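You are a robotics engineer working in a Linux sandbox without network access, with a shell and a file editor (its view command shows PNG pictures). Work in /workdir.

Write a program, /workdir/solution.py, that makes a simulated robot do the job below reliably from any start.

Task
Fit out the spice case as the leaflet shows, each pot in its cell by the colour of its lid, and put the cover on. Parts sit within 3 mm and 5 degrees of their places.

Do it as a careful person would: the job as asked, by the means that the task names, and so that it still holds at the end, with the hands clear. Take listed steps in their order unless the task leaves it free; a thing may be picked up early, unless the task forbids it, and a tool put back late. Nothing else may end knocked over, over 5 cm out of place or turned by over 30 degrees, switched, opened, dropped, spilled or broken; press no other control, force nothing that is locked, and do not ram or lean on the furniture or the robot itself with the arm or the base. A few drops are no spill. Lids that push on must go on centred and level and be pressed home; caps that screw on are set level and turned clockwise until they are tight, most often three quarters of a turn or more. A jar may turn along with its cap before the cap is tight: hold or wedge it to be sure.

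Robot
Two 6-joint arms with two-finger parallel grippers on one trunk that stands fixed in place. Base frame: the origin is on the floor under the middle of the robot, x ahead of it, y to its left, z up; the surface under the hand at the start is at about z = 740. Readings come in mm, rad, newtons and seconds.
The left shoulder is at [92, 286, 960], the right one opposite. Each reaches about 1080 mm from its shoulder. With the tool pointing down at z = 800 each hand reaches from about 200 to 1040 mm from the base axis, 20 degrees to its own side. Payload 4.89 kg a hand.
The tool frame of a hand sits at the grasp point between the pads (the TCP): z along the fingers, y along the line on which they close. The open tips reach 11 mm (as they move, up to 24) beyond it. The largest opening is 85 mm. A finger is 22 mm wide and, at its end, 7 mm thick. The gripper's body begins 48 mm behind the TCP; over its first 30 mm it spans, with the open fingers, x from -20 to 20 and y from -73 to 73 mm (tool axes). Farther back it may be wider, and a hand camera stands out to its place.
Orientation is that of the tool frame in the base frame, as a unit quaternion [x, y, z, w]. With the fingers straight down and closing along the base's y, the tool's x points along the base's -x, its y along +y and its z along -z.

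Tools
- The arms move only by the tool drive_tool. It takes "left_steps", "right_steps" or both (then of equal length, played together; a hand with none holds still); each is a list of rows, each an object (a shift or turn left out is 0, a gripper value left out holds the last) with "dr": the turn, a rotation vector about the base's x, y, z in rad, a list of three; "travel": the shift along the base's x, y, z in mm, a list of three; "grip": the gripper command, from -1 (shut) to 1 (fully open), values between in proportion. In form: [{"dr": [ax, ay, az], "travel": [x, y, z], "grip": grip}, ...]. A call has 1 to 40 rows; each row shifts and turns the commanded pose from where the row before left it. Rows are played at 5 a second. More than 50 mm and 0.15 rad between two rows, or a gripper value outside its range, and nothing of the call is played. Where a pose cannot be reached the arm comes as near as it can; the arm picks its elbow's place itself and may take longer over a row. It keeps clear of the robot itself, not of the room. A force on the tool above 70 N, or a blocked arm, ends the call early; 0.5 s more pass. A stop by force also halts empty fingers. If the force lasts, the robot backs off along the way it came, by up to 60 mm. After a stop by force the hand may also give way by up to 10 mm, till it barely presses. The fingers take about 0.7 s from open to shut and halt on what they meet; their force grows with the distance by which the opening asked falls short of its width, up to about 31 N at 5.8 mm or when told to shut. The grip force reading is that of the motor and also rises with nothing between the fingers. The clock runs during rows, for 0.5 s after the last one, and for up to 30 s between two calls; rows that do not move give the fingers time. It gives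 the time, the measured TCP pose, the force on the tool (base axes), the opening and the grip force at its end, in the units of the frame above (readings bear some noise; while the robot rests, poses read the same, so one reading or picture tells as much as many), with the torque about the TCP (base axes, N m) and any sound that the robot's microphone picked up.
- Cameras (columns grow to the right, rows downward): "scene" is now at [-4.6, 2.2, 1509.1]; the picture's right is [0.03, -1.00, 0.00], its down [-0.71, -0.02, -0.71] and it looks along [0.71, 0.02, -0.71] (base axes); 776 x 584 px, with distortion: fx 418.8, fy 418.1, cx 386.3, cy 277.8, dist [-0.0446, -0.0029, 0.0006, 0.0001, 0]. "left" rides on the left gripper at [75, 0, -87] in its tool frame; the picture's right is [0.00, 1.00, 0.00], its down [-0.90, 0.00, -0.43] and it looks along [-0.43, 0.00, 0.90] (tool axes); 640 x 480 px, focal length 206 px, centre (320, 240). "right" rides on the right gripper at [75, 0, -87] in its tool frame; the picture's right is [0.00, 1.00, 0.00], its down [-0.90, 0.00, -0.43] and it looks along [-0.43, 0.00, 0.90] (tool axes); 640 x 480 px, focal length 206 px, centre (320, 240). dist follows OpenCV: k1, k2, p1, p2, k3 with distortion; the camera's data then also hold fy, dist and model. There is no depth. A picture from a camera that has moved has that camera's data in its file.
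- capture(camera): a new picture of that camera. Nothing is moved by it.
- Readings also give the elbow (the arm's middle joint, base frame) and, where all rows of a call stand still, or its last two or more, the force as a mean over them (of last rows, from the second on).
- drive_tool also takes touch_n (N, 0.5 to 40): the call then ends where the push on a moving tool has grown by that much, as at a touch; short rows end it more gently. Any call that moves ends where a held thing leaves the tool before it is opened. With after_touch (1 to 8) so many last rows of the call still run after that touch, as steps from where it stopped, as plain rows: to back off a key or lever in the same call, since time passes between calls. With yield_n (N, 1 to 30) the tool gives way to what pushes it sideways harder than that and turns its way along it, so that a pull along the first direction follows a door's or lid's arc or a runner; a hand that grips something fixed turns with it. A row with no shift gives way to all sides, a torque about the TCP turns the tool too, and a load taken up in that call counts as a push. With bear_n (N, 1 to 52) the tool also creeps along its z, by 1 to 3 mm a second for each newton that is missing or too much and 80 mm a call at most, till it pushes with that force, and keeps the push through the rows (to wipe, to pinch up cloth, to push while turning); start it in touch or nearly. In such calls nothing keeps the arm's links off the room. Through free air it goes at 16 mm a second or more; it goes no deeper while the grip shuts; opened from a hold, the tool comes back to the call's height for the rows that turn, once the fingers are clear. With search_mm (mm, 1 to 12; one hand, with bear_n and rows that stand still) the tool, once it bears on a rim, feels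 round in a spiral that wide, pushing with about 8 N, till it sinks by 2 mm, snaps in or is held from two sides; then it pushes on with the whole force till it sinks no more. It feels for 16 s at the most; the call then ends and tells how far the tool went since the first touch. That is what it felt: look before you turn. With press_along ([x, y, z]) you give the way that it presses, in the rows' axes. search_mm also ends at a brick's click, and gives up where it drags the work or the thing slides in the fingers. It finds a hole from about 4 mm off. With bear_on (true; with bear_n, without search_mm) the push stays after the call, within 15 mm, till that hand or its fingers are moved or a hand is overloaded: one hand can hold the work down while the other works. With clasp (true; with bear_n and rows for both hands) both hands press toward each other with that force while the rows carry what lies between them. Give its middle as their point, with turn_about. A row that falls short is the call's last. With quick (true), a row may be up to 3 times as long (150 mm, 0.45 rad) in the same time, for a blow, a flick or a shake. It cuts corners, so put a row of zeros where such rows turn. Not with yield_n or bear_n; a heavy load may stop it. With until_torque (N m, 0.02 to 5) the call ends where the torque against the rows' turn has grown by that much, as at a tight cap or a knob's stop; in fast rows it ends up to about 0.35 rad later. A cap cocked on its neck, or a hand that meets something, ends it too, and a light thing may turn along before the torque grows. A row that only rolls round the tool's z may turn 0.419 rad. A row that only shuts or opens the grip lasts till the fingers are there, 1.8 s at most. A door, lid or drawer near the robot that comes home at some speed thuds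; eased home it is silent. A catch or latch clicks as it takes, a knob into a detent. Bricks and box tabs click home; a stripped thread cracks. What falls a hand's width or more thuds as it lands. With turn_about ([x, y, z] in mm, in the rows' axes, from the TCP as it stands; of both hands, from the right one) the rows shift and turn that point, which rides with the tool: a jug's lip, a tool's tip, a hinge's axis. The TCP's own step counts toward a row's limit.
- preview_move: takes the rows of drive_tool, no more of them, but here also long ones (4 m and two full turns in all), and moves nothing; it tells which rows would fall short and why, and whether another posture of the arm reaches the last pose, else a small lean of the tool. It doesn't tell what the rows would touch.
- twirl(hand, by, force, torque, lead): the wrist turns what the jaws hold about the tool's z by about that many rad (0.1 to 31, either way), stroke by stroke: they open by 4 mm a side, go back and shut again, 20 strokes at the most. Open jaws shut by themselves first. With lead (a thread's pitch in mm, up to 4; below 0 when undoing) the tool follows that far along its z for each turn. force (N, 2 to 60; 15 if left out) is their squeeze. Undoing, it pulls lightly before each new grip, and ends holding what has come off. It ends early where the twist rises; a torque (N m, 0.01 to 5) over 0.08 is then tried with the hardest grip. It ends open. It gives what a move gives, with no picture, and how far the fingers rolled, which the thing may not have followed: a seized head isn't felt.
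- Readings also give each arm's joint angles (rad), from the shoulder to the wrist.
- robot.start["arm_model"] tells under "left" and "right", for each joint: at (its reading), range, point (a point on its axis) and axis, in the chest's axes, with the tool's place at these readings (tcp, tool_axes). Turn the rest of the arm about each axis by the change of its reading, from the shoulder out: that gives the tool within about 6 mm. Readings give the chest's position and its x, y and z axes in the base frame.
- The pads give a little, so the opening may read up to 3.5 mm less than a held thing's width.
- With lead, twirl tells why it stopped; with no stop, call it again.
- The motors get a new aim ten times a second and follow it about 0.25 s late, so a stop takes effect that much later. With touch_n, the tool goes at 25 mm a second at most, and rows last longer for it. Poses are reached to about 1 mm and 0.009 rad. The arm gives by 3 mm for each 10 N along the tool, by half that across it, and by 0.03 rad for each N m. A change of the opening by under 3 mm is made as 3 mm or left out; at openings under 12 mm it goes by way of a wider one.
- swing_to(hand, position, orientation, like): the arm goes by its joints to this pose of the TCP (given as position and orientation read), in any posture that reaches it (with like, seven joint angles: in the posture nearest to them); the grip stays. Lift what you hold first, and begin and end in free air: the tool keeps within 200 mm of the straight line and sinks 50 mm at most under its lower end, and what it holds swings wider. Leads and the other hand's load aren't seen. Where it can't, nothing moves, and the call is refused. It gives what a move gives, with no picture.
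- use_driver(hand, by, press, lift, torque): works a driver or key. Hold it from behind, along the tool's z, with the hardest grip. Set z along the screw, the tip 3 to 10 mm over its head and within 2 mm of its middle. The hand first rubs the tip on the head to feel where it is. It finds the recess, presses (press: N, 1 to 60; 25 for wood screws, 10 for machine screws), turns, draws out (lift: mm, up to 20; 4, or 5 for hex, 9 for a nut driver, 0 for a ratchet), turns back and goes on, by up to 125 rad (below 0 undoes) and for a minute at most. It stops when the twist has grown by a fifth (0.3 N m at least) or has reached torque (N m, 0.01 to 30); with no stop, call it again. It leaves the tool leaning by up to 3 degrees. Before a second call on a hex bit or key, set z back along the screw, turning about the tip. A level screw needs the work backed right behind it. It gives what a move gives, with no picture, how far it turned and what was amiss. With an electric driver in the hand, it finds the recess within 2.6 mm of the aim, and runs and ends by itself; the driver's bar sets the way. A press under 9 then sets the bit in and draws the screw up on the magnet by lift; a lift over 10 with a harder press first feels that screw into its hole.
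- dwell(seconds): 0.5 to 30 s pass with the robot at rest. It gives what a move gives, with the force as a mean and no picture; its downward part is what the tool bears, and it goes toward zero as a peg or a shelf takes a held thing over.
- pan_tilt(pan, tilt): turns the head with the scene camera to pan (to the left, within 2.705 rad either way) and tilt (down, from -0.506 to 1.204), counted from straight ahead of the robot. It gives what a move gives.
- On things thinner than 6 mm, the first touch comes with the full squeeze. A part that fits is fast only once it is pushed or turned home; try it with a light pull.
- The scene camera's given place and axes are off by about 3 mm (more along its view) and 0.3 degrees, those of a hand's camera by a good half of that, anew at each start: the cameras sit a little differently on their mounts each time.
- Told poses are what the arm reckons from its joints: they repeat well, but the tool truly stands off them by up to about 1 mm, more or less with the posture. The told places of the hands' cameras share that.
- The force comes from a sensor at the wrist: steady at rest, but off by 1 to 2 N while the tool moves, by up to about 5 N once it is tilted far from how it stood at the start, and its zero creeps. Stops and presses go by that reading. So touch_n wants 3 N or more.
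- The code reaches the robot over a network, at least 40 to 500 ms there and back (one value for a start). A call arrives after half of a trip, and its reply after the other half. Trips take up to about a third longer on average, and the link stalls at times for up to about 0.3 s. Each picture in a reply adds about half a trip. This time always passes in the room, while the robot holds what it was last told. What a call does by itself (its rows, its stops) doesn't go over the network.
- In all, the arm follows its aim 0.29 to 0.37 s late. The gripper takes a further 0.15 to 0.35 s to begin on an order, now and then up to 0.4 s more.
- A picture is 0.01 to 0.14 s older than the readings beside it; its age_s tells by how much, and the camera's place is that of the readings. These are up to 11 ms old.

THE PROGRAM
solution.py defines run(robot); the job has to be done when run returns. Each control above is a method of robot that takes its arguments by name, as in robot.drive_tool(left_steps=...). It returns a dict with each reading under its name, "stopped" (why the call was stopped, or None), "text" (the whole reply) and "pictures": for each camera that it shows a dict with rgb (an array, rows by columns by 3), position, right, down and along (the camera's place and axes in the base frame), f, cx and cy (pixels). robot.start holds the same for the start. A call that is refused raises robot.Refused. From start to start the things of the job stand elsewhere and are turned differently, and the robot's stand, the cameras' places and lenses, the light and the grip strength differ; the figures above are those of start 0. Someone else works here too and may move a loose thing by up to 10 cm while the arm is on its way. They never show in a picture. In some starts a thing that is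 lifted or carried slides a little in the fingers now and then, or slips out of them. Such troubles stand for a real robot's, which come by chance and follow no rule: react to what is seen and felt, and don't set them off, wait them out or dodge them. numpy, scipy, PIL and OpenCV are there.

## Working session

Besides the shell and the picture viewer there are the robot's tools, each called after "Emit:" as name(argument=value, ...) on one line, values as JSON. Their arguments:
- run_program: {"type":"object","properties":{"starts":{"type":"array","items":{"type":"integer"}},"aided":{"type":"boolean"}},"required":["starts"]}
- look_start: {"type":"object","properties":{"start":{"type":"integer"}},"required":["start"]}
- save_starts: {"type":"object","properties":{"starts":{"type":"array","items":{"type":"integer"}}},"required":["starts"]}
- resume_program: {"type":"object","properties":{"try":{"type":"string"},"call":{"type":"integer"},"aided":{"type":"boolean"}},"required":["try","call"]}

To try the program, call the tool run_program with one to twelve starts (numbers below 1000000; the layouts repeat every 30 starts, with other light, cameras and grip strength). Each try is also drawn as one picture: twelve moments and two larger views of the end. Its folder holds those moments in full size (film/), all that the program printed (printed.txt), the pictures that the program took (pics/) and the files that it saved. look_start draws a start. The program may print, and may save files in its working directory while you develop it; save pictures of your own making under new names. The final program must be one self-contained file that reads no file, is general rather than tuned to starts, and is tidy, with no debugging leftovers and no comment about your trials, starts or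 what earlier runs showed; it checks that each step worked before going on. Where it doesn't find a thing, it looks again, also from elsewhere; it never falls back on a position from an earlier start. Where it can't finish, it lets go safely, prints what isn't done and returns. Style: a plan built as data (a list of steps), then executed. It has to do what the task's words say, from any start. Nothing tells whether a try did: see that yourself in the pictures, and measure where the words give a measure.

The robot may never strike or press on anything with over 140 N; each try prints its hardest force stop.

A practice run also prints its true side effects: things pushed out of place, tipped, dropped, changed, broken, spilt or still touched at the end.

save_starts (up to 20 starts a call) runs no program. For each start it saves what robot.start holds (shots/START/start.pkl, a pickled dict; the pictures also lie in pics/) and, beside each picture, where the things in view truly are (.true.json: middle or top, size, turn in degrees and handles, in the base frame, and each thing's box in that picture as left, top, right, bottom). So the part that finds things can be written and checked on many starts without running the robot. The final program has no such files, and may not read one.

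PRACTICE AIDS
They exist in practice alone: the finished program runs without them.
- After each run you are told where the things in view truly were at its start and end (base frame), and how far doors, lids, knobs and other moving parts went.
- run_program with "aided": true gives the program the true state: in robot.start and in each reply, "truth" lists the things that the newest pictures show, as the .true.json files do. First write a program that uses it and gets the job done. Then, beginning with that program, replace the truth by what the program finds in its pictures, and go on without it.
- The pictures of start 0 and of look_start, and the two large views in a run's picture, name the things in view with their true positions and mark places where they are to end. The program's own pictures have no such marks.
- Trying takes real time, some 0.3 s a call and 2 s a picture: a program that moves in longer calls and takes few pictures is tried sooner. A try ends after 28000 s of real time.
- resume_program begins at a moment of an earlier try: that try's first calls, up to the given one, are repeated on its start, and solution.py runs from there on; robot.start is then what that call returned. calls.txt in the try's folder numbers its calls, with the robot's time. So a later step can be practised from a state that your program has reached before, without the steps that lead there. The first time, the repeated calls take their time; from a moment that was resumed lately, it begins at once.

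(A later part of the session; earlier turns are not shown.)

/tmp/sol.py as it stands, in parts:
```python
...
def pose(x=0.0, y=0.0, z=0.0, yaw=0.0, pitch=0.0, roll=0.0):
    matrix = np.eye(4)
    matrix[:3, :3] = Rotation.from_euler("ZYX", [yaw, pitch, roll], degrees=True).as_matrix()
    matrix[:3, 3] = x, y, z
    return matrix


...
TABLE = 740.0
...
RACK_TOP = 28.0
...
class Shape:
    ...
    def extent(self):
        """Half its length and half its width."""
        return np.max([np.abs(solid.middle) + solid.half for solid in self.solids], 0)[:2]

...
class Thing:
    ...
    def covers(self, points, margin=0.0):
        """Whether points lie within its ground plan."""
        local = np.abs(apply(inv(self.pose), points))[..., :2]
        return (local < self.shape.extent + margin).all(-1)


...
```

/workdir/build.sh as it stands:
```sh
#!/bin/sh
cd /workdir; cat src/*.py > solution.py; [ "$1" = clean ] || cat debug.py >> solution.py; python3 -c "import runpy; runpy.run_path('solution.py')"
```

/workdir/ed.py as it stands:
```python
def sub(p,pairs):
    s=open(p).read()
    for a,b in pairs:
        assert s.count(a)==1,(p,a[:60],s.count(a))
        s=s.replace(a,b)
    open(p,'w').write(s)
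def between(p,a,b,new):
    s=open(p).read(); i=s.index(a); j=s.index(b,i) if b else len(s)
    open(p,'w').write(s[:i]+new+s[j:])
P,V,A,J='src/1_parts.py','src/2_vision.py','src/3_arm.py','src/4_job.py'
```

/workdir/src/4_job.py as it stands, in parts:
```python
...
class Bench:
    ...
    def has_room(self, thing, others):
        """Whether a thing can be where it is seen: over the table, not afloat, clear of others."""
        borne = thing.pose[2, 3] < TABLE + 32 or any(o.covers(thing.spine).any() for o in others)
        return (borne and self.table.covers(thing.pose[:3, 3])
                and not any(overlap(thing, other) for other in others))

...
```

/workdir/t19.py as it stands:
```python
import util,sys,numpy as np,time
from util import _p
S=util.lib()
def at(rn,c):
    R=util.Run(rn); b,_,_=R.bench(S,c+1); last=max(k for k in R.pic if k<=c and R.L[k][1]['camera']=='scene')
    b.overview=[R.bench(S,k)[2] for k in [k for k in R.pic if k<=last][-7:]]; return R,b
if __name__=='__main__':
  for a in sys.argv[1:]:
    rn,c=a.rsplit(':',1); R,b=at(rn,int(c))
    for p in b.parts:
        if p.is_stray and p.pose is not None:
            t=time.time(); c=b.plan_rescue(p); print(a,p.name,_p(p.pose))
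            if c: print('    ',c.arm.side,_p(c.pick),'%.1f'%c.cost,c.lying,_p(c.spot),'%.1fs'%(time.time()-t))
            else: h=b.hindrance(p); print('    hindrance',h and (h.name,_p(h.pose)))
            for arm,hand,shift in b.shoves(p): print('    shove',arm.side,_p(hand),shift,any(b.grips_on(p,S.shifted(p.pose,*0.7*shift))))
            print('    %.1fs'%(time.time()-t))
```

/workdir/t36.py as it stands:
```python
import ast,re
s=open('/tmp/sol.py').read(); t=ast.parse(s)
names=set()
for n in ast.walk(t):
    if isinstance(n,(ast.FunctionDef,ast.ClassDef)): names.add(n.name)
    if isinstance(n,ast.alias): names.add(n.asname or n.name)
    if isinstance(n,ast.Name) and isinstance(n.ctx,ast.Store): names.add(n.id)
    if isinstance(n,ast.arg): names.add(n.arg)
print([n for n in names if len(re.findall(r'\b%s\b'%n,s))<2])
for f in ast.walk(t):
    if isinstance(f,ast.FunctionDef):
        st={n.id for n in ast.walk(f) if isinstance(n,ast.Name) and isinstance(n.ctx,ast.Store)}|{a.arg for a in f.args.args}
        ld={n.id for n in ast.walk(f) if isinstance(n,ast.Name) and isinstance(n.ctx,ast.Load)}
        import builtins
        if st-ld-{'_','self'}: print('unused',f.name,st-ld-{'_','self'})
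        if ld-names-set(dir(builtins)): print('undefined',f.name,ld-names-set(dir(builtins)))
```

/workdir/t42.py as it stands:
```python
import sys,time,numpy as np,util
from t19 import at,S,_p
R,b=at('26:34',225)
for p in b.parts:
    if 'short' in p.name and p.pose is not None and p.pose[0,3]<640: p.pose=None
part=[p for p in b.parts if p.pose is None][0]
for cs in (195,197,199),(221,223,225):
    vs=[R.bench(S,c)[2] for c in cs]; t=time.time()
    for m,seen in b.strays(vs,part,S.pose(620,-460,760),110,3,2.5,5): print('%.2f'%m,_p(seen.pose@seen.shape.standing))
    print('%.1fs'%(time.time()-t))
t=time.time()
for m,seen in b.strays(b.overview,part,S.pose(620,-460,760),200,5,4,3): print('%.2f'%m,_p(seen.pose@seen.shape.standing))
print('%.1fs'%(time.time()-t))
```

```bash
cd /workdir && cat > /tmp/e.py <<'EOF'
from ed import *
sub(J,[('''        borne = thing.pose[2, 3] < TABLE + 32 or any(o.covers(thing.spine).any() for o in others)
''','''        height = thing.pose[2, 3] - thing.shape.extent[1] * abs(thing.pose[2, 1]) - TABLE
        borne = height < RACK_TOP + 4 or any(other.covers(thing.spine).any() for other in others)
''')])
EOF
PYTHONPATH=. python3 /tmp/e.py; python3 t42.py; cat test.py | head -60
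```

```text
0.38 (612.72 -449.26 805.09 | 71.69 0.3 -167.8)
0.23 (611.20 -454.83 804.29 | 72.08 0.5 -179.3)
0.18 (630.23 -396.23 804.63 | 71.67 0.5 -168.1)
0.13 (632.51 -431.60 757.94 | 71.67 0.6 -30.1)
4.2s
0.45 (602.93 -450.70 770.12 | -108.28 -0.4 -13.7)
0.40 (612.56 -449.25 804.94 | 71.72 0.4 -172.2)
0.38 (609.74 -457.04 804.99 | 71.73 0.3 -172.5)
0.21 (608.23 -458.13 795.53 | -109.62 8.2 -179.6)
0.18 (630.04 -396.30 804.54 | 71.69 0.4 -170.3)
0.17 (630.07 -396.26 804.47 | 71.68 0.4 -172.3)
0.15 (617.98 -393.81 771.44 | -108.33 -0.6 -20.1)
0.13 (630.83 -441.66 754.89 | 71.68 1.1 -33.0)
0.11 (630.94 -396.11 804.65 | 71.77 1.9 -172.9)
0.10 (599.28 -448.29 782.43 | -100.54 19.7 -124.6)
4.4s
0.23 (603.05 -449.75 766.13 | -108.61 -0.6 -17.6)
0.23 (612.10 -450.86 804.05 | 71.86 0.3 -179.0)
0.15 (610.91 -455.08 799.07 | -107.70 0.3 -174.9)
0.15 (627.24 -403.52 767.56 | -108.08 -0.5 -0.5)
0.12 (619.19 -453.82 758.81 | 71.56 -0.6 -18.1)
0.11 (606.84 -452.90 770.96 | -105.34 4.0 -43.8)
0.11 (630.21 -395.43 803.48 | 71.86 0.4 -179.3)
0.11 (631.75 -388.15 767.29 | -108.03 -0.7 -1.2)
0.10 (637.34 -461.45 777.88 | 73.49 -0.3 -94.4)
0.10 (631.69 -455.85 797.19 | 74.98 -4.6 -138.7)
8.7s

# practice harness: lets go of parts at random moments of their first carry
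import random as _rd
_T={'left':None,'done':set(),'rng':None}
_P={'divider':0,'pot':0,'tube':0,'cover':0}
_pick=Bench.pick_up
def _pick_up(s,t,c):
    r=_pick(s,t,c); _T['left']=None
    _T['rng']=_T['rng'] or _rd.Random(int(s.table.pose[0,3])+_SEED)
    if r and id(t) not in _T['done']:
        _T['done'].add(id(t))
        if _T['rng'].random()<_P[t.name.split()[-1]]: _T['left']=_T['rng'].randint(3,int(12+apart(t.pose,s.case.pose)/19))
    return r
Bench.pick_up=_pick_up
_drv=Arm.drive
def _drive(s,rows,**o):
    if s.held and _T['left'] is not None:
        if _T['left']<len(rows):
            k=_T['left']; _T['left']=None; rows=[dict(r) for r in rows[:k+4]]; rows[k]['grip']=(s.opening+8)/42.5-1
            t=s.held; s.held=None; _drv(s,rows); t.pose=s.hand@s.grip; s.aim=s.hand; t.lose()
            _log('TEXT test drop at',_p(t.last_seen)); raise Trouble('test drop')
        _T['left']-=len(rows)
    return _drv(s,rows,**o)
Arm.drive=_drive
_see=Bench.see_through; _co=Bench.carry_out
class _Skip(Exception): pass
def _carry_out(s,step):
    _T['n']+=1
    if _T['n']>4: raise _Skip
    return _co(s,step)
def _see_through(s,step):
    _T['n']=0
    if _ONLY and not any(k in step.part for k in _ONLY): return True
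    try: _see(s,step)
    except _Skip:
        print('SKIPPED',step.part)
        if 'divider' in step.part: return False
        for p in s.parts:
            if p.name==step.part: p.fitted=p.pose is not None
    return True
Bench.see_through=_see_through; Bench.carry_out=_carry_out
```

```bash
cd /workdir && python3 mk.py test 1 all steps 2 resume 26:30:228 26:31:265 26:33:716 26:34:177
```

```text
(no output)
```

Emit:
resume_program(try="026_start34", call=177, aided=true)

```text
start 34: the program ran to its end; ended at 679 s after 114 calls; force stops 0; side effects: none; picture: runs/030_start34/film.png
truly, at the start (base frame, mm): spice case middle [807.0, -152.0, 766.0], turned 99.0 degrees; long divider middle [832.0, 104.0, 776.0], turned -82.0 degrees; long divider middle [863.0, 108.0, 776.0], turned -82.0 degrees; long divider middle [895.0, 113.0, 776.0], turned -82.0 degrees; short divider middle [589.0, -485.0, 776.0], turned -100.0 degrees; short divider middle [620.0, -490.0, 776.0], turned -100.0 degrees; short divider middle [652.0, -496.0, 776.0], turned -100.0 degrees; paprika pot middle [761.0, 88.0, 773.0], turned -127.0 degrees; saffron pot middle [773.0, 294.0, 773.0], turned -77.0 degrees; turmeric pot middle [592.0, 114.0, 773.0], turned -88.0 degrees; cardamom pot middle [584.0, 325.0, 773.0], turned 14.0 degrees; fennel pot middle [573.0, 216.0, 773.0], turned -84.0 degrees; juniper pot middle [652.0, 26.0, 773.0], turned -8.0 degrees; sumac pot middle [661.0, 216.0, 773.0], turned -82.0 degrees; mace pot middle [669.0, 299.0, 773.0], turned 130.0 degrees; clove pot middle [556.0, -4.0, 773.0], turned 84.0 degrees
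truly, at the end (base frame, mm): spice case middle [808.0, -152.0, 766.0], turned 99.0 degrees; long divider middle [761.0, -160.0, 766.0], turned -81.0 degrees; long divider middle [813.0, -151.0, 766.0], turned -81.0 degrees; long divider middle [866.0, -143.0, 766.0], turned 99.0 degrees; short divider middle [798.0, -207.0, 766.0], turned -171.0 degrees; short divider middle [789.0, -155.0, 766.0], turned -171.0 degrees; short divider middle [652.0, -496.0, 776.0], turned -100.0 degrees; paprika pot middle [761.0, 88.0, 773.0], turned -127.0 degrees; saffron pot middle [773.0, 294.0, 773.0], turned -77.0 degrees; turmeric pot middle [592.0, 114.0, 773.0], turned -88.0 degrees; cardamom pot middle [584.0, 325.0, 773.0], turned 14.0 degrees; fennel pot middle [573.0, 216.0, 773.0], turned -84.0 degrees; juniper pot middle [577.0, 61.0, 773.0], turned -7.0 degrees; sumac pot middle [661.0, 216.0, 773.0], turned -82.0 degrees; mace pot middle [669.0, 299.0, 773.0], turned 130.0 degrees; clove pot middle [556.0, -4.0, 773.0], turned 84.0 degrees
```

Emit:
resume_program(try="026_start30", call=228, aided=true)

```text
start 30: the program ran to its end; ended at 932 s after 151 calls; force stops 0; side effects: none; picture: runs/031_start30/film.png
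truly, at the start (base frame, mm): spice case middle [785.0, 26.0, 766.0], turned 175.0 degrees; long divider middle [853.0, 312.0, 776.0], turned -98.0 degrees; long divider middle [885.0, 308.0, 776.0], turned -98.0 degrees; long divider middle [917.0, 303.0, 776.0], turned -98.0 degrees; short divider middle [563.0, -172.0, 776.0], turned -92.0 degrees; short divider middle [595.0, -173.0, 776.0], turned -92.0 degrees; short divider middle [627.0, -175.0, 776.0], turned -92.0 degrees; paprika pot middle [752.0, 317.0, 773.0], turned 96.0 degrees; saffron pot middle [794.0, 547.0, 773.0], turned 108.0 degrees; turmeric pot middle [571.0, 307.0, 773.0], turned -81.0 degrees; cardamom pot middle [659.0, 547.0, 773.0], turned 85.0 degrees; fennel pot middle [588.0, 378.0, 773.0], turned 11.0 degrees; juniper pot middle [680.0, 213.0, 773.0], turned -81.0 degrees; sumac pot middle [668.0, 384.0, 773.0], turned -132.0 degrees; mace pot middle [676.0, 467.0, 773.0], turned -115.0 degrees; clove pot middle [580.0, 223.0, 773.0], turned -53.0 degrees
truly, at the end (base frame, mm): spice case middle [785.0, 29.0, 766.0], turned 175.0 degrees; long divider middle [781.0, -18.0, 766.0], turned 175.0 degrees; long divider middle [785.0, 35.0, 766.0], turned 175.0 degrees; long divider middle [790.0, 87.0, 766.0], turned -5.0 degrees; short divider middle [836.0, 6.0, 766.0], turned -95.0 degrees; short divider middle [595.0, -173.0, 776.0], turned -92.0 degrees; short divider middle [627.0, -175.0, 776.0], turned -92.0 degrees; paprika pot middle [752.0, 317.0, 773.0], turned 96.0 degrees; saffron pot middle [794.0, 547.0, 773.0], turned 108.0 degrees; turmeric pot middle [571.0, 307.0, 773.0], turned -81.0 degrees; cardamom pot middle [659.0, 547.0, 773.0], turned 85.0 degrees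; fennel pot middle [588.0, 378.0, 773.0], turned 11.0 degrees; juniper pot middle [678.0, 214.0, 773.0], turned -82.0 degrees; sumac pot middle [668.0, 384.0, 773.0], turned -132.0 degrees; mace pot middle [676.0, 467.0, 773.0], turned -115.0 degrees; clove pot middle [580.0, 223.0, 773.0], turned -53.0 degrees
```

Emit:
resume_program(try="026_start31", call=265, aided=true)

```text
start 31: the program ran to its end; ended at 802 s after 108 calls; force stops 0; side effects: none; picture: runs/032_start31/film.png
truly, at the start (base frame, mm): spice case middle [676.0, -155.0, 766.0], turned -86.0 degrees; long divider middle [763.0, 135.0, 776.0], turned -86.0 degrees; long divider middle [795.0, 138.0, 776.0], turned -86.0 degrees; long divider middle [827.0, 140.0, 776.0], turned -86.0 degrees; short divider middle [470.0, -468.0, 776.0], turned -87.0 degrees; short divider middle [502.0, -466.0, 776.0], turned -87.0 degrees; short divider middle [534.0, -464.0, 776.0], turned -87.0 degrees; paprika pot middle [696.0, 149.0, 773.0], turned 82.0 degrees; saffron pot middle [631.0, 351.0, 773.0], turned -150.0 degrees; turmeric pot middle [469.0, 120.0, 773.0], turned -114.0 degrees; cardamom pot middle [455.0, 282.0, 773.0], turned 2.0 degrees; fennel pot middle [463.0, 195.0, 773.0], turned -86.0 degrees; juniper pot middle [537.0, 17.0, 773.0], turned -179.0 degrees; sumac pot middle [558.0, 198.0, 773.0], turned -98.0 degrees; mace pot middle [533.0, 310.0, 773.0], turned -129.0 degrees; clove pot middle [446.0, 12.0, 773.0], turned 15.0 degrees
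truly, at the end (base frame, mm): spice case middle [676.0, -155.0, 766.0], turned -86.0 degrees; long divider middle [724.0, -151.0, 766.0], turned -86.0 degrees; long divider middle [671.0, -155.0, 766.0], turned -86.0 degrees; long divider middle [618.0, -159.0, 766.0], turned -86.0 degrees; short divider middle [691.0, -100.0, 766.0], turned 4.0 degrees; short divider middle [695.0, -153.0, 766.0], turned 4.0 degrees; short divider middle [699.0, -206.0, 766.0], turned 4.0 degrees; paprika pot middle [745.0, -70.0, 781.0], turned 56.0 degrees; saffron pot middle [631.0, 351.0, 773.0], turned -150.0 degrees; turmeric pot middle [469.0, 120.0, 773.0], turned -114.0 degrees; cardamom pot middle [455.0, 282.0, 773.0], turned 2.0 degrees; fennel pot middle [463.0, 195.0, 773.0], turned -86.0 degrees; juniper pot middle [537.0, 17.0, 773.0], turned -179.0 degrees; sumac pot middle [558.0, 198.0, 773.0], turned -98.0 degrees; mace pot middle [533.0, 310.0, 773.0], turned -129.0 degrees; clove pot middle [446.0, 12.0, 773.0], turned 15.0 degrees
```

Emit:
resume_program(try="026_start33", call=716, aided=true)

```text
start 33: the program ran to its end; ended at 1785 s after 142 calls; force stops 0; side effects: none; picture: runs/033_start33/film.png
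truly, at the start (base frame, mm): spice case middle [779.0, -140.0, 766.0], turned -100.0 degrees; long divider middle [855.0, 158.0, 776.0], turned -102.0 degrees; long divider middle [886.0, 151.0, 776.0], turned -102.0 degrees; long divider middle [917.0, 144.0, 776.0], turned -102.0 degrees; short divider middle [566.0, -410.0, 776.0], turned -93.0 degrees; short divider middle [598.0, -412.0, 776.0], turned -93.0 degrees; short divider middle [630.0, -414.0, 776.0], turned -93.0 degrees; paprika pot middle [788.0, 142.0, 773.0], turned -171.0 degrees; saffron pot middle [940.0, 339.0, 773.0], turned -129.0 degrees; turmeric pot middle [568.0, 147.0, 773.0], turned -91.0 degrees; cardamom pot middle [631.0, 337.0, 773.0], turned -170.0 degrees; fennel pot middle [605.0, 227.0, 773.0], turned 76.0 degrees; juniper pot middle [690.0, 78.0, 773.0], turned -102.0 degrees; sumac pot middle [680.0, 265.0, 773.0], turned -92.0 degrees; mace pot middle [763.0, 365.0, 773.0], turned -146.0 degrees; clove pot middle [598.0, 64.0, 773.0], turned -67.0 degrees
truly, at the end (base frame, mm): spice case middle [779.0, -140.0, 766.0], turned -100.0 degrees; long divider middle [826.0, -148.0, 766.0], turned -100.0 degrees; long divider middle [774.0, -139.0, 766.0], turned 80.0 degrees; long divider middle [722.0, -130.0, 766.0], turned 80.0 degrees; short divider middle [808.0, -91.0, 766.0], turned -10.0 degrees; short divider middle [798.0, -144.0, 766.0], turned -10.0 degrees; short divider middle [789.0, -196.0, 766.0], turned -10.0 degrees; paprika pot middle [866.0, -74.0, 781.0], turned -166.0 degrees; saffron pot middle [857.0, -127.0, 781.0], turned -155.0 degrees; turmeric pot middle [848.0, -179.0, 781.0], turned -101.0 degrees; cardamom pot middle [838.0, -231.0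, 781.0], turned 164.0 degrees; fennel pot middle [814.0, -65.0, 781.0], turned 65.0 degrees; juniper pot middle [804.0, -117.0, 781.0], turned -97.0 degrees; sumac pot middle [796.0, -169.0, 781.0], turned 150.0 degrees; mace pot middle [787.0, -222.0, 781.0], turned -156.0 degrees; clove pot middle [762.0, -56.0, 781.0], turned -62.0 degrees
```

```bash
cd /workdir; for r in 030_start34 031_start30 032_start31 033_start33; do echo == $r; grep -E 'Trouble|Not done|fitted out|SKIP|felt to' runs/$r/printed.txt | cut -c1-160 | head; done; cat sum.py | head -40
```

```text
== 030_start34
Not done: short divider, red pot, orange pot, yellow pot, green pot, teal pot, blue pot, purple pot, pink pot, brown pot, black pot, grey pot, white pot, tube, 
== 031_start30
Not done: short divider, short divider, red pot, orange pot, yellow pot, green pot, teal pot, blue pot, purple pot, pink pot, brown pot, black pot, grey pot, wh
== 032_start31
Not done: orange pot, yellow pot, green pot, teal pot, blue pot, purple pot, pink pot, brown pot, black pot, grey pot, white pot, tube, cover
== 033_start33
Trouble with the tube: the fingers met something on their way.
Trouble with the tube: the fingers met something on their way.
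The case is fitted out and covered.
import sys,re,glob
full='-f' in sys.argv
for a in [a for a in sys.argv[1:] if a!='-f']:
  n,_,st=a.partition(':')
  for d in sorted(glob.glob('/workdir/runs/%03d_start%s'%(int(n),st or '*'))):
    print('==',d.split('/')[-1]); cur=None; out=[]
    def flush():
        global cur
        if cur and (full or cur[1]): print(cur[0][:420])
        cur=None
    ok=0
    for l in open(d+'/printed.txt'):
        l=l.rstrip(); m=re.match(r'\[c(\d+) p\d+ t\d+\] +(.*)',l); c,t=(m.group(1),m.group(2)) if m else ('',l)
        nums=[float(x) for x in re.findall(r'-?\d+\.\d+',t)]
        if not t.strip(): continue
        if t.startswith('STEP'): flush(); cur=['c'+c+' '+t[5:t.index('(')],False]; nl=0
        elif t.startswith('pick ') and cur:
            cur[0]+=' '+t.split()[1][0].upper()
            if abs(nums[5])+abs(nums[6])>0: cur[0]+='(tilt %.0f,%.0f)'%(nums[5],nums[6])
        elif t.startswith('picked False') and cur: cur[0]+=' MOVED'; cur[1]=True
        elif t.startswith('set down') and cur: cur[0]+=' relay'
        elif t.startswith('felt') and cur:
            k,e=t.split()[1:3]
            if e!='(0,': cur[0]+=' catch%s%s'%(k,'-' if '-' in e else '+'); nl+=1; cur[1]|=nl>2
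        elif t.startswith('lowered') and cur:
            cur[0]+=' gap%.1f'%nums[2]; cur[1]|=abs(nums[2])>=2
        elif t.startswith('held change') and cur:
            if max(map(abs,nums[:3]))>2.5 or max(map(abs,nums[3:6]))>2: cur[0]+=' c%s held[%.1f %.1f %.1f|%.1f %.1f]'%(c,*nums[:5]); cur[1]=True
        elif t.startswith('case change') and cur:
            if max(map(abs,nums[:3]))>2.5 or 'False' in t: cur[0]+=' c%s case[%.1f %.1f|%.1f s%.2f]'%(c,nums[0],nums[1],nums[3],nums[6]); cur[1]=True
        elif t.startswith('seat') and cur:
            cur[0]+=' seat%s[%.1f %.1f %.1f|%.1f %.1f s%.2f]'%('' if 'True' in t else 'BAD',*nums[:3],*nums[4:7]); cur[1]|='True' not in t or 'looks 1' not in t; ok+='True' in t
        elif t.startswith(('TRUTH','TEXT','END','FALLEN','STRAYS')) or not m or 'None' in t:
            k=cur and [ '   ..',False]; 
            if cur and not t.startswith('END'): cur[1]=cur[1] or len(cur[0])>6
            flush(); print('  c'+c,t[:260], 'seated %d'%ok if t.startswith('END') else '', l[:20] if t.startswith('END') else ''); cur=k
    flush()
```

View /workdir/runs/033_start33/film.png

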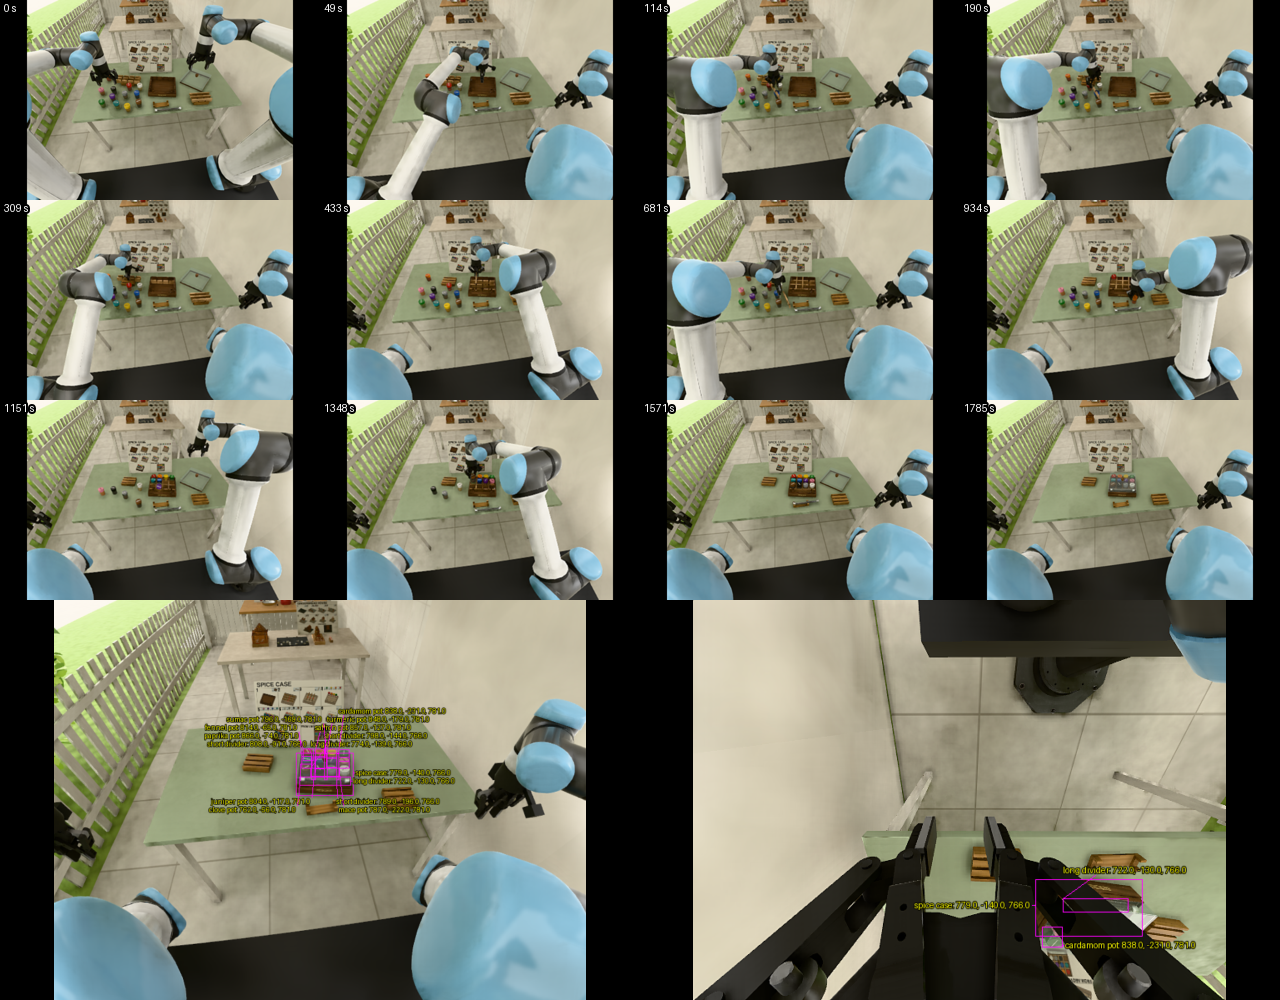

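```bash
cd /workdir && grep -nE '.{101,}' src/*.py; python3 -c "import util; util.lib()"; python3 t36.py; python3 mk.py; wc -l solution.py
```

```text
[]
undefined run {'trouble'}
undefined drive {'refusal'}
undefined see_through {'trouble'}
2165 solution.py
```

Emit:
run_program(starts=[37,38,39,40,41,46], aided=true)

```text
start 37: the program ran to its end; ended at 937 s after 478 calls; force stops 0; side effects: none; picture: runs/034_start37/film.png
truly, at the start (base frame, mm): spice case middle [775.0, -60.0, 766.0], turned -159.0 degrees; long divider middle [805.0, 223.0, 776.0], turned -89.0 degrees; long divider middle [837.0, 224.0, 776.0], turned -89.0 degrees; long divider middle [869.0, 225.0, 776.0], turned -89.0 degrees; short divider middle [612.0, -412.0, 776.0], turned -80.0 degrees; short divider middle [644.0, -407.0, 776.0], turned -80.0 degrees; short divider middle [676.0, -401.0, 776.0], turned -80.0 degrees; paprika pot middle [730.0, 218.0, 773.0], turned -91.0 degrees; saffron pot middle [852.0, 398.0, 773.0], turned 145.0 degrees; turmeric pot middle [575.0, 227.0, 773.0], turned 99.0 degrees; cardamom pot middle [607.0, 380.0, 773.0], turned -65.0 degrees; fennel pot middle [584.0, 308.0, 773.0], turned 87.0 degrees; juniper pot middle [675.0, 123.0, 773.0], turned -83.0 degrees; sumac pot middle [664.0, 308.0, 773.0], turned -87.0 degrees; mace pot middle [763.0, 401.0, 773.0], turned -8.0 degrees; clove pot middle [598.0, 138.0, 773.0], turned -64.0 degrees
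truly, at the end (base frame, mm): spice case middle [775.0, -60.0, 766.0], turned -159.0 degrees; long divider middle [793.0, -104.0, 766.0], turned 21.0 degrees; long divider middle [774.0, -55.0, 766.0], turned 21.0 degrees; long divider middle [755.0, -6.0, 766.0], turned 21.0 degrees; short divider middle [832.0, -59.0, 766.0], turned -69.0 degrees; short divider middle [782.0, -78.0, 766.0], turned -69.0 degrees; short divider middle [733.0, -97.0, 766.0], turned -69.0 degrees; paprika pot middle [876.0, -101.0, 781.0], turned -160.0 degrees; saffron pot middle [826.0, -119.0, 781.0], turned 106.0 degrees; turmeric pot middle [778.0, -139.0, 781.0], turned 35.0 degrees; cardamom pot middle [729.0, -158.0, 781.0], turned -105.0 degrees; fennel pot middle [858.0, -52.0, 781.0], turned 7.0 degrees; juniper pot middle [808.0, -71.0, 781.0], turned -137.0 degrees; sumac pot middle [758.0, -90.0, 781.0], turned -112.0 degrees; mace pot middle [709.0, -108.0, 781.0], turned -48.0 degrees; clove pot middle [839.0, -2.0, 781.0], turned -74.0 degrees

start 38: the program ran to its end; ended at 490 s after 183 calls; force stops 0; side effects: none; picture: runs/034_start38/film.png
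truly, at the start (base frame, mm): spice case middle [823.0, -191.0, 766.0], turned 87.0 degrees; long divider middle [905.0, 121.0, 776.0], turned -69.0 degrees; long divider middle [935.0, 132.0, 776.0], turned -69.0 degrees; long divider middle [965.0, 144.0, 776.0], turned -69.0 degrees; short divider middle [641.0, -396.0, 776.0], turned -108.0 degrees; short divider middle [671.0, -406.0, 776.0], turned -108.0 degrees; short divider middle [702.0, -416.0, 776.0], turned -108.0 degrees; paprika pot middle [800.0, 169.0, 773.0], turned -139.0 degrees; saffron pot middle [824.0, 366.0, 773.0], turned -167.0 degrees; turmeric pot middle [616.0, 129.0, 773.0], turned -107.0 degrees; cardamom pot middle [625.0, 295.0, 773.0], turned 94.0 degrees; fennel pot middle [629.0, 196.0, 773.0], turned -92.0 degrees; juniper pot middle [788.0, 16.0, 773.0], turned 156.0 degrees; sumac pot middle [804.0, 298.0, 773.0], turned 168.0 degrees; mace pot middle [749.0, 410.0, 773.0], turned -86.0 degrees; clove pot middle [693.0, 91.0, 773.0], turned -176.0 degrees
truly, at the end (base frame, mm): spice case middle [897.0, -209.0, 766.0], turned 87.0 degrees; long divider middle [905.0, 121.0, 776.0], turned -69.0 degrees; long divider middle [935.0, 132.0, 776.0], turned -69.0 degrees; long divider middle [965.0, 144.0, 776.0], turned -69.0 degrees; short divider middle [641.0, -396.0, 776.0], turned -108.0 degrees; short divider middle [671.0, -406.0, 776.0], turned -108.0 degrees; short divider middle [702.0, -416.0, 776.0], turned -108.0 degrees; paprika pot middle [800.0, 169.0, 773.0], turned -139.0 degrees; saffron pot middle [824.0, 366.0, 773.0], turned -167.0 degrees; turmeric pot middle [616.0, 129.0, 773.0], turned -107.0 degrees; cardamom pot middle [625.0, 295.0, 773.0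], turned 94.0 degrees; fennel pot middle [629.0, 196.0, 773.0], turned -92.0 degrees; juniper pot middle [788.0, 16.0, 773.0], turned 156.0 degrees; sumac pot middle [804.0, 298.0, 773.0], turned 168.0 degrees; mace pot middle [749.0, 410.0, 773.0], turned -86.0 degrees; clove pot middle [693.0, 91.0, 773.0], turned -176.0 degrees

start 39: the program ran to its end; ended at 962 s after 521 calls; force stops 0; side effects: none; picture: runs/034_start39/film.png
truly, at the start (base frame, mm): spice case middle [730.0, -77.0, 766.0], turned -84.0 degrees; long divider middle [776.0, 184.0, 776.0], turned -100.0 degrees; long divider middle [807.0, 178.0, 776.0], turned -100.0 degrees; long divider middle [839.0, 173.0, 776.0], turned -100.0 degrees; short divider middle [541.0, -417.0, 776.0], turned -93.0 degrees; short divider middle [573.0, -418.0, 776.0], turned -93.0 degrees; short divider middle [605.0, -420.0, 776.0], turned -93.0 degrees; paprika pot middle [680.0, 175.0, 773.0], turned -99.0 degrees; saffron pot middle [860.0, 335.0, 773.0], turned -146.0 degrees; turmeric pot middle [552.0, 167.0, 773.0], turned -79.0 degrees; cardamom pot middle [543.0, 298.0, 773.0], turned -93.0 degrees; fennel pot middle [516.0, 234.0, 773.0], turned -92.0 degrees; juniper pot middle [626.0, 94.0, 773.0], turned -106.0 degrees; sumac pot middle [602.0, 237.0, 773.0], turned -95.0 degrees; mace pot middle [693.0, 303.0, 773.0], turned -34.0 degrees; clove pot middle [530.0, 58.0, 773.0], turned -97.0 degrees
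truly, at the end (base frame, mm): spice case middle [730.0, -77.0, 766.0], turned -84.0 degrees; long divider middle [778.0, -72.0, 766.0], turned 96.0 degrees; long divider middle [725.0, -77.0, 766.0], turned 96.0 degrees; long divider middle [672.0, -83.0, 766.0], turned 96.0 degrees; short divider middle [744.0, -22.0, 766.0], turned 7.0 degrees; short divider middle [749.0, -75.0, 766.0], turned 6.0 degrees; short divider middle [755.0, -128.0, 766.0], turned 6.0 degrees; paprika pot middle [795.0, 11.0, 781.0], turned -92.0 degrees; saffron pot middle [801.0, -42.0, 781.0], turned 175.0 degrees; turmeric pot middle [807.0, -95.0, 781.0], turned -73.0 degrees; cardamom pot middle [814.0, -147.0, 781.0], turned -86.0 degrees; fennel pot middle [743.0, 5.0, 781.0], turned -131.0 degrees; juniper pot middle [748.0, -48.0, 781.0], turned -100.0 degrees; sumac pot middle [755.0, -101.0, 781.0], turned -134.0 degrees; mace pot middle [760.0, -154.0, 781.0], turned -118.0 degrees; clove pot middle [690.0, -2.0, 781.0], turned -98.0 degrees

start 40: the program ran to its end; ended at 1184 s after 523 calls; force stops 0; side effects: none; picture: runs/034_start40/film.png
truly, at the start (base frame, mm): spice case middle [723.0, -142.0, 766.0], turned -70.0 degrees; long divider middle [791.0, 205.0, 776.0], turned -116.0 degrees; long divider middle [820.0, 191.0, 776.0], turned -116.0 degrees; long divider middle [848.0, 176.0, 776.0], turned -116.0 degrees; short divider middle [526.0, -391.0, 776.0], turned -106.0 degrees; short divider middle [557.0, -400.0, 776.0], turned -106.0 degrees; short divider middle [588.0, -409.0, 776.0], turned -106.0 degrees; paprika pot middle [702.0, 155.0, 773.0], turned -94.0 degrees; saffron pot middle [837.0, 358.0, 773.0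], turned 124.0 degrees; turmeric pot middle [548.0, 167.0, 773.0], turned -80.0 degrees; cardamom pot middle [517.0, 363.0, 773.0], turned -3.0 degrees; fennel pot middle [553.0, 244.0, 773.0], turned 71.0 degrees; juniper pot middle [607.0, 85.0, 773.0], turned -108.0 degrees; sumac pot middle [626.0, 290.0, 773.0], turned -12.0 degrees; mace pot middle [703.0, 355.0, 773.0], turned 118.0 degrees; clove pot middle [519.0, 77.0, 773.0], turned 15.0 degrees
truly, at the end (base frame, mm): spice case middle [722.0, -142.0, 766.0], turned -70.0 degrees; long divider middle [767.0, -126.0, 766.0], turned 110.0 degrees; long divider middle [717.0, -144.0, 766.0], turned 110.0 degrees; long divider middle [667.0, -163.0, 766.0], turned 110.0 degrees; short divider middle [722.0, -86.0, 766.0], turned 20.0 degrees; short divider middle [740.0, -136.0, 766.0], turned 20.0 degrees; short divider middle [759.0, -185.0, 766.0], turned 20.0 degrees; paprika pot middle [764.0, -42.0, 781.0], turned -103.0 degrees; saffron pot middle [782.0, -91.0, 781.0], turned 100.0 degrees; turmeric pot middle [801.0, -141.0, 781.0], turned -150.0 degrees; cardamom pot middle [820.0, -190.0, 781.0], turned -72.0 degrees; fennel pot middle [714.0, -61.0, 781.0], turned 46.0 degrees; juniper pot middle [732.0, -110.0, 781.0], turned -118.0 degrees; sumac pot middle [751.0, -160.0, 781.0], turned -36.0 degrees; mace pot middle [770.0, -209.0, 781.0], turned 34.0 degrees; clove pot middle [664.0, -78.0, 781.0], turned 20.0 degrees

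start 41: the program ran to its end; ended at 903 s after 479 calls; force stops 0; side effects: none; picture: runs/034_start41/film.png
truly, at the start (base frame, mm): spice case middle [781.0, 2.0, 766.0], turned 95.0 degrees; long divider middle [798.0, 272.0, 776.0], turned -70.0 degrees; long divider middle [828.0, 283.0, 776.0], turned -70.0 degrees; long divider middle [858.0, 294.0, 776.0], turned -70.0 degrees; short divider middle [521.0, -293.0, 776.0], turned -99.0 degrees; short divider middle [552.0, -298.0, 776.0], turned -99.0 degrees; short divider middle [584.0, -303.0, 776.0], turned -99.0 degrees; paprika pot middle [687.0, 262.0, 773.0], turned -101.0 degrees; saffron pot middle [681.0, 418.0, 773.0], turned -98.0 degrees; turmeric pot middle [521.0, 254.0, 773.0], turned -81.0 degrees; cardamom pot middle [529.0, 440.0, 773.0], turned -125.0 degrees; fennel pot middle [541.0, 326.0, 773.0], turned 73.0 degrees; juniper pot middle [597.0, 108.0, 773.0], turned 142.0 degrees; sumac pot middle [612.0, 344.0, 773.0], turned -68.0 degrees; mace pot middle [609.0, 447.0, 773.0], turned -75.0 degrees; clove pot middle [525.0, 139.0, 773.0], turned -85.0 degrees
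truly, at the end (base frame, mm): spice case middle [781.0, 2.0, 766.0], turned 95.0 degrees; long divider middle [734.0, -2.0, 766.0], turned -84.0 degrees; long divider middle [787.0, 3.0, 766.0], turned -84.0 degrees; long divider middle [840.0, 8.0, 766.0], turned -85.0 degrees; short divider middle [768.0, -53.0, 766.0], turned -174.0 degrees; short divider middle [763.0, 1.0, 766.0], turned -175.0 degrees; short divider middle [757.0, 53.0, 766.0], turned -175.0 degrees; paprika pot middle [715.0, -84.0, 781.0], turned -96.0 degrees; saffron pot middle [710.0, -32.0, 781.0], turned -153.0 degrees; turmeric pot middle [706.0, 22.0, 781.0], turned -120.0 degrees; cardamom pot middle [700.0, 74.0, 781.0], turned 180.0 degrees; fennel pot middle [768.0, -79.0, 781.0], turned 34.0 degrees; juniper pot middle [763.0, -27.0, 781.0], turned 118.0 degrees; sumac pot middle [758.0, 27.0, 781.0], turned -108.0 degrees; mace pot middle [753.0, 79.0, 781.0], turned -130.0 degrees; clove pot middle [821.0, -74.0, 781.0], turned -80.0 degrees

start 46: the program ran to its end; ended at 1139 s after 522 calls; force stops 0; side effects: none; picture: runs/034_start46/film.png
truly, at the start (base frame, mm): spice case middle [830.0, 24.0, 766.0], turned 84.0 degrees; long divider middle [867.0, 296.0, 776.0], turned -96.0 degrees; long divider middle [898.0, 293.0, 776.0], turned -96.0 degrees; long divider middle [930.0, 290.0, 776.0], turned -96.0 degrees; short divider middle [636.0, -226.0, 776.0], turned -68.0 degrees; short divider middle [666.0, -214.0, 776.0], turned -68.0 degrees; short divider middle [696.0, -203.0, 776.0], turned -68.0 degrees; paprika pot middle [776.0, 320.0, 773.0], turned -86.0 degrees; saffron pot middle [815.0, 475.0, 773.0], turned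 8.0 degrees; turmeric pot middle [639.0, 300.0, 773.0], turned -102.0 degrees; cardamom pot middle [764.0, 539.0, 773.0], turned -94.0 degrees; fennel pot middle [629.0, 414.0, 773.0], turned -97.0 degrees; juniper pot middle [720.0, 212.0, 773.0], turned -99.0 degrees; sumac pot middle [699.0, 448.0, 773.0], turned 157.0 degrees; mace pot middle [665.0, 572.0, 773.0], turned -162.0 degrees; clove pot middle [637.0, 211.0, 773.0], turned -119.0 degrees
truly, at the end (base frame, mm): spice case middle [830.0, 24.0, 766.0], turned 84.0 degrees; long divider middle [783.0, 29.0, 766.0], turned 84.0 degrees; long divider middle [836.0, 23.0, 766.0], turned 84.0 degrees; short divider middle [806.0, -27.0, 766.0], turned 174.0 degrees; short divider middle [812.0, 26.0, 766.0], turned 174.0 degrees; short divider middle [817.0, 78.0, 766.0], turned 174.0 degrees; paprika pot middle [749.0, -48.0, 781.0], turned -135.0 degrees; saffron pot middle [755.0, 5.0, 781.0], turned -59.0 degrees; turmeric pot middle [760.0, 57.0, 781.0], turned -153.0 degrees; cardamom pot middle [765.0, 110.0, 781.0], turned -161.0 degrees; fennel pot middle [802.0, -54.0, 781.0], turned -164.0 degrees; juniper pot middle [807.0, -1.0, 781.0], turned -150.0 degrees; sumac pot middle [812.0, 51.0, 781.0], turned 91.0 degrees; mace pot middle [818.0, 104.0, 781.0], turned 116.0 degrees; clove pot middle [854.0, -58.0, 781.0], turned -125.0 degrees; nigella pot middle [860.0, -7.0, 781.0], turned -124.0 degrees
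```

```bash
cd /workdir; python3 sum.py 34 | grep -v '^   \.\.$' | cut -c1-330
```

```text
== 034_start37
c275 teal pot  R
  c278 TRUTH fennel pot [552. 246. 773.] 76.0 tilt 0  
   .. MOVED R gap0.3 seat[0.7 0.1 0.5|-0.2 0.1 s0.87]
c348 brown pot  L
  c354 TEXT ['stopped in row 5 (left hand): the held thing left the tool; the commanded pose is now the measured one']  
  c Trouble with the brown pot: the brown pot slipped out of the fingers.  
c460 cover  R c468 held[-3.2 -0.4 0.7|0.1 -0.2] gap0.3 seat[-0.4 0.6 -0.2|0.0 -0.2 s0.85]
  c The case is fitted out and covered.  
  c478 END real 1015 cpu 53 seated 20 [c478 p127 t937] END
== 034_start38
  c7 TRUTH spice case [ 897. -209.  766.] 87.0 tilt 0  
  c Trouble with the long divider: the views of the case do not agree.  
  c Trouble with the long divider: the views of the case do not agree.  
  c Trouble with the long divider: the views of the case do not agree.  
  c Trouble with the long divider: the views of the case do not agree.  
  c Trouble with the long divider: the views of the case do not agree.  
  c Trouble with the long divider: the views of the case do not agree.  
  c Trouble with the long divider: the views of the case do not agree.  
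  c Trouble with the long divider: the views of the case do not agree.  
  c Trouble with the long divider: the views of the case do not agree.  
  c Trouble with the long divider: the views of the case do not agree.  
  c Not done: long divider, long divider, long divider, short divider, short divider, short divider, red pot, orange pot, yellow pot, green pot, teal pot, blue pot, purple pot, pink pot, brown pot, black pot, grey pot, white pot, tube, cover  
  c183 END real 438 cpu 42 seated 0 [c183 p86 t490] END 
== 034_start39
c99 long divider  L catch3- catch3+ catch3+ gap0.1 seat[-0.5 -0.1 0.3|0.2 0.0 s0.98]
c303 yellow pot  R
  c306 TRUTH clove pot [502.  14. 773.] -89.0 tilt 0  
c408 brown pot  L MOVED L gap-0.1 seat[0.8 0.1 -0.5|0.3 -0.1 s0.55]
c502 cover  R c511 held[-3.0 -0.6 1.5|0.0 -0.2] gap0.0 seat[-2.4 -0.0 -0.8|0.0 0.1 s0.84]
  c The case is fitted out and covered.  
  c521 END real 1076 cpu 45 seated 20 [c521 p134 t962] END
== 034_start40
c35 long divider  L catch3- catch3+ c83 held[0.8 -0.2 0.0|-0.2 -3.0] gap-0.2 seat[0.1 -0.1 -0.2|-0.2 0.0 s1.00]
c504 cover  R gap0.7 seat[-0.4 0.3 -0.1|-0.0 -0.2 s0.83]
  c The case is fitted out and covered.  
  c523 END real 1280 cpu 46 seated 20 [c523 p130 t1184] EN
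== 034_start41
c422 tube  L gap6.8 gap0.7 seat[0.2 -0.7 1.9|1.4 0.0 s0.86]
c460 cover  R gap0.3 seat[-0.4 -0.5 -0.4|-0.1 -0.2 s0.74]
  c The case is fitted out and covered.  
  c479 END real 976 cpu 45 seated 20 [c479 p121 t903] END
== 034_start46
c36 long divider  L
  c46 TEXT ['stopped in row 7 (left hand): the held thing left the tool; the commanded pose is now the measured one']  
  c Trouble with the long divider: the long divider slipped out of the fingers.  
c415 white pot  L
  c421 TEXT ['stopped in row 9 (left hand): the held thing left the tool; the commanded pose is now the measured one']  
  c Trouble with the white pot: the white pot slipped out of the fingers.  
  c443 STRAYS white pot [801. 217.] 0.61 (799.54 238.87 762.40 | -70.40 88.7 -169.6) [0.61, 0.58, 0.58, 0.36]  
  c449 STRAYS white pot [794. 271.] 0.62 (799.00 238.52 760.39 | 94.48 87.9 -4.5) [0.56, 0.55, 0.53, 0.53]  
  c449 FALLEN white pot (793.87 271.08 740.00 | 98.96 0.0 0.0) None  
c479 tube  R(tilt 20,0) c492 held[-3.2 0.8 -8.6|-0.4 -0.1] c497 held[4.0 -0.3 0.1|0.1 0.0] gap0.3 seat[-1.0 0.6 1.0|1.5 -0.0 s0.74]
c504 cover  R c512 held[-4.5 -0.6 0.7|-0.1 0.2] gap0.4 seat[-0.6 0.3 -0.2|-0.1 0.1 s0.74]
  c The case is fitted out and covered.  
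  c522 END real 1202 cpu 81 seated 20 [c522 p144 t1139] EN
```

```bash
cd /workdir && head -60 runs/034_start38/printed.txt | cut -c1-200; cat t37.py; cat t33.py
```

```text
[c7 p3 t15]       TRUTH spice case [ 897. -209.  766.] 87.0 tilt 0
[c11 p5 t25] slots -0.084 yaw 87 sup 0.39
[c11 p5 t25] slots -0.051 yaw 177 sup 0.77
[c11 p5 t25] slots -0.152 yaw -93 sup 0.37
[c11 p5 t25] slots -0.127 yaw -3 sup 0.77
[c11 p5 t25]   ! find_case the views of the case do not agree sup 0.64
Trouble with the long divider: the views of the case do not agree.
[c21 p10 t51] slots 0.458 yaw 87 sup 0.89
[c21 p10 t51] slots -0.219 yaw 177 sup 0.61
[c21 p10 t51] slots -0.299 yaw -93 sup 0.90
[c21 p10 t51] slots -0.079 yaw -3 sup 0.60
[c30 p14 t77]   ! find_case the views of the case do not agree sup 0.93
Trouble with the long divider: the views of the case do not agree.
[c40 p19 t102] slots 0.506 yaw 87 sup 0.93
[c40 p19 t102] slots -0.163 yaw 177 sup 0.61
[c40 p19 t102] slots -0.270 yaw -93 sup 0.93
[c40 p19 t102] slots -0.077 yaw -3 sup 0.61
[c49 p23 t128]   ! find_case the views of the case do not agree sup 0.93
Trouble with the long divider: the views of the case do not agree.
[c59 p28 t152] slots 0.523 yaw 87 sup 0.88
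[c59 p28 t152] slots -0.186 yaw 177 sup 0.60
[c59 p28 t152] slots -0.269 yaw -93 sup 0.90
[c59 p28 t152] slots -0.055 yaw -3 sup 0.58
[c68 p32 t178]   ! find_case the views of the case do not agree sup 0.94
Trouble with the long divider: the views of the case do not agree.
[c78 p37 t203] slots 0.507 yaw 87 sup 0.87
[c78 p37 t203] slots -0.167 yaw 177 sup 0.59
[c78 p37 t203] slots -0.252 yaw -93 sup 0.91
[c78 p37 t203] slots -0.051 yaw -3 sup 0.58
[c87 p41 t230]   ! find_case the views of the case do not agree sup 0.92
Trouble with the long divider: the views of the case do not agree.
[c97 p46 t254] slots 0.486 yaw 87 sup 0.84
[c97 p46 t254] slots -0.139 yaw 177 sup 0.56
[c97 p46 t254] slots -0.245 yaw -93 sup 0.86
[c97 p46 t254] slots -0.067 yaw -3 sup 0.58
[c106 p50 t281]   ! find_case the views of the case do not agree sup 0.93
Trouble with the long divider: the views of the case do not agree.
[c116 p55 t305] slots 0.532 yaw 87 sup 0.87
[c116 p55 t305] slots -0.187 yaw 177 sup 0.62
[c116 p55 t305] slots -0.286 yaw -93 sup 0.89
[c116 p55 t305] slots -0.107 yaw -3 sup 0.61
[c125 p59 t331]   ! find_case the views of the case do not agree sup 0.92
Trouble with the long divider: the views of the case do not agree.
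[c135 p64 t356] slots 0.512 yaw 87 sup 0.87
[c135 p64 t356] slots -0.173 yaw 177 sup 0.60
[c135 p64 t356] slots -0.254 yaw -93 sup 0.88
[c135 p64 t356] slots -0.063 yaw -3 sup 0.59
[c144 p68 t382]   ! find_case the views of the case do not agree sup 0.92
Trouble with the long divider: the views of the case do not agree.
[c154 p73 t407] slots 0.508 yaw 87 sup 0.89
[c154 p73 t407] slots -0.171 yaw 177 sup 0.60
[c154 p73 t407] slots -0.269 yaw -93 sup 0.90
[c154 p73 t407] slots -0.070 yaw -3 sup 0.60
[c163 p77 t433]   ! find_case the views of the case do not agree sup 0.93
Trouble with the long divider: the views of the case do not agree.
[c173 p82 t458] slots 0.517 yaw 87 sup 0.88
[c173 p82 t458] slots -0.167 yaw 177 sup 0.62
[c173 p82 t458] slots -0.271 yaw -93 sup 0.90
[c173 p82 t458] slots -0.053 yaw -3 sup 0.61
[c182 p86 t484]   ! find_case the views of the case do not agree sup 0.92
import util,sys,numpy as np,cv2
S=util.lib(); ims=[]
for a in sys.argv[1:]:
    r,c=a.rsplit(':',1); R=util.Run(r); c=max(k for k in R.pic if k<=int(c)); b,arm,v=R.bench(S,c)
    k=c
    while k+1<len(R.L)-1 and k<c+1: k+=1
    util.put_state(S,b,R.L[k][3]); im=util.draw(S,v,b.things,k=1); cv2.putText(im,'%s:%d'%(r,c),(5,470),0,0.6,(255,255,0),1); ims.append(cv2.resize(im,(640,480)))
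while len(ims)%3 and len(ims)>3: ims.append(ims[0]*0)
util.save('/tmp/m.png',np.vstack([np.hstack(ims[i:i+3]) for i in range(0,len(ims),3)]))
import util,sys,glob,numpy as np
S=util.lib()
for d in sorted(glob.glob('runs/02[345]_start*')) if len(sys.argv)<2 else sys.argv[1:]:
    n=d[5:].replace('_start',':') if d.startswith('runs') else d
    R=util.Run(n); calls=sorted(R.pic)
    for k in (1,5):
        cs=calls[k:k+4]; vs=[]
        for c in cs:
            b,arm,v=R.bench(S,c); vs.append(v)
        m=np.zeros(6)
        for v in vs: v.mount=m
        if k==1:
            g=R.L[calls[5]][3]['things'][0][0]; b.face_case(vs,g)
        else: b.case.pose=last
        b.case.pose=S.at_height(b.case.pose,740)
        s=S.fit(vs,b.case,reaches=(8,5,3,2,2,2),calibrate=True); last=b.case.pose
        print(n,arm.side,'%.2f'%s,np.array([S.fit([v],b.case,play=[1e-4]*6,reaches=(2,)) for v in vs]),m*[1,1,1,1e3,1e3,1e3],util._p(last))
        m[:]=0; b.case.pose=S.at_height(last,740)
        s=S.fit(vs,b.case,reaches=(14,8,8,5,3,2,2,2),calibrate=True)
        print('      ','%.2f'%s,np.array([S.fit([v],b.case,play=[1e-4]*6,reaches=(2,)) for v in vs]),m*[1,1,1,1e3,1e3,1e3],util._p(b.case.pose))
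```

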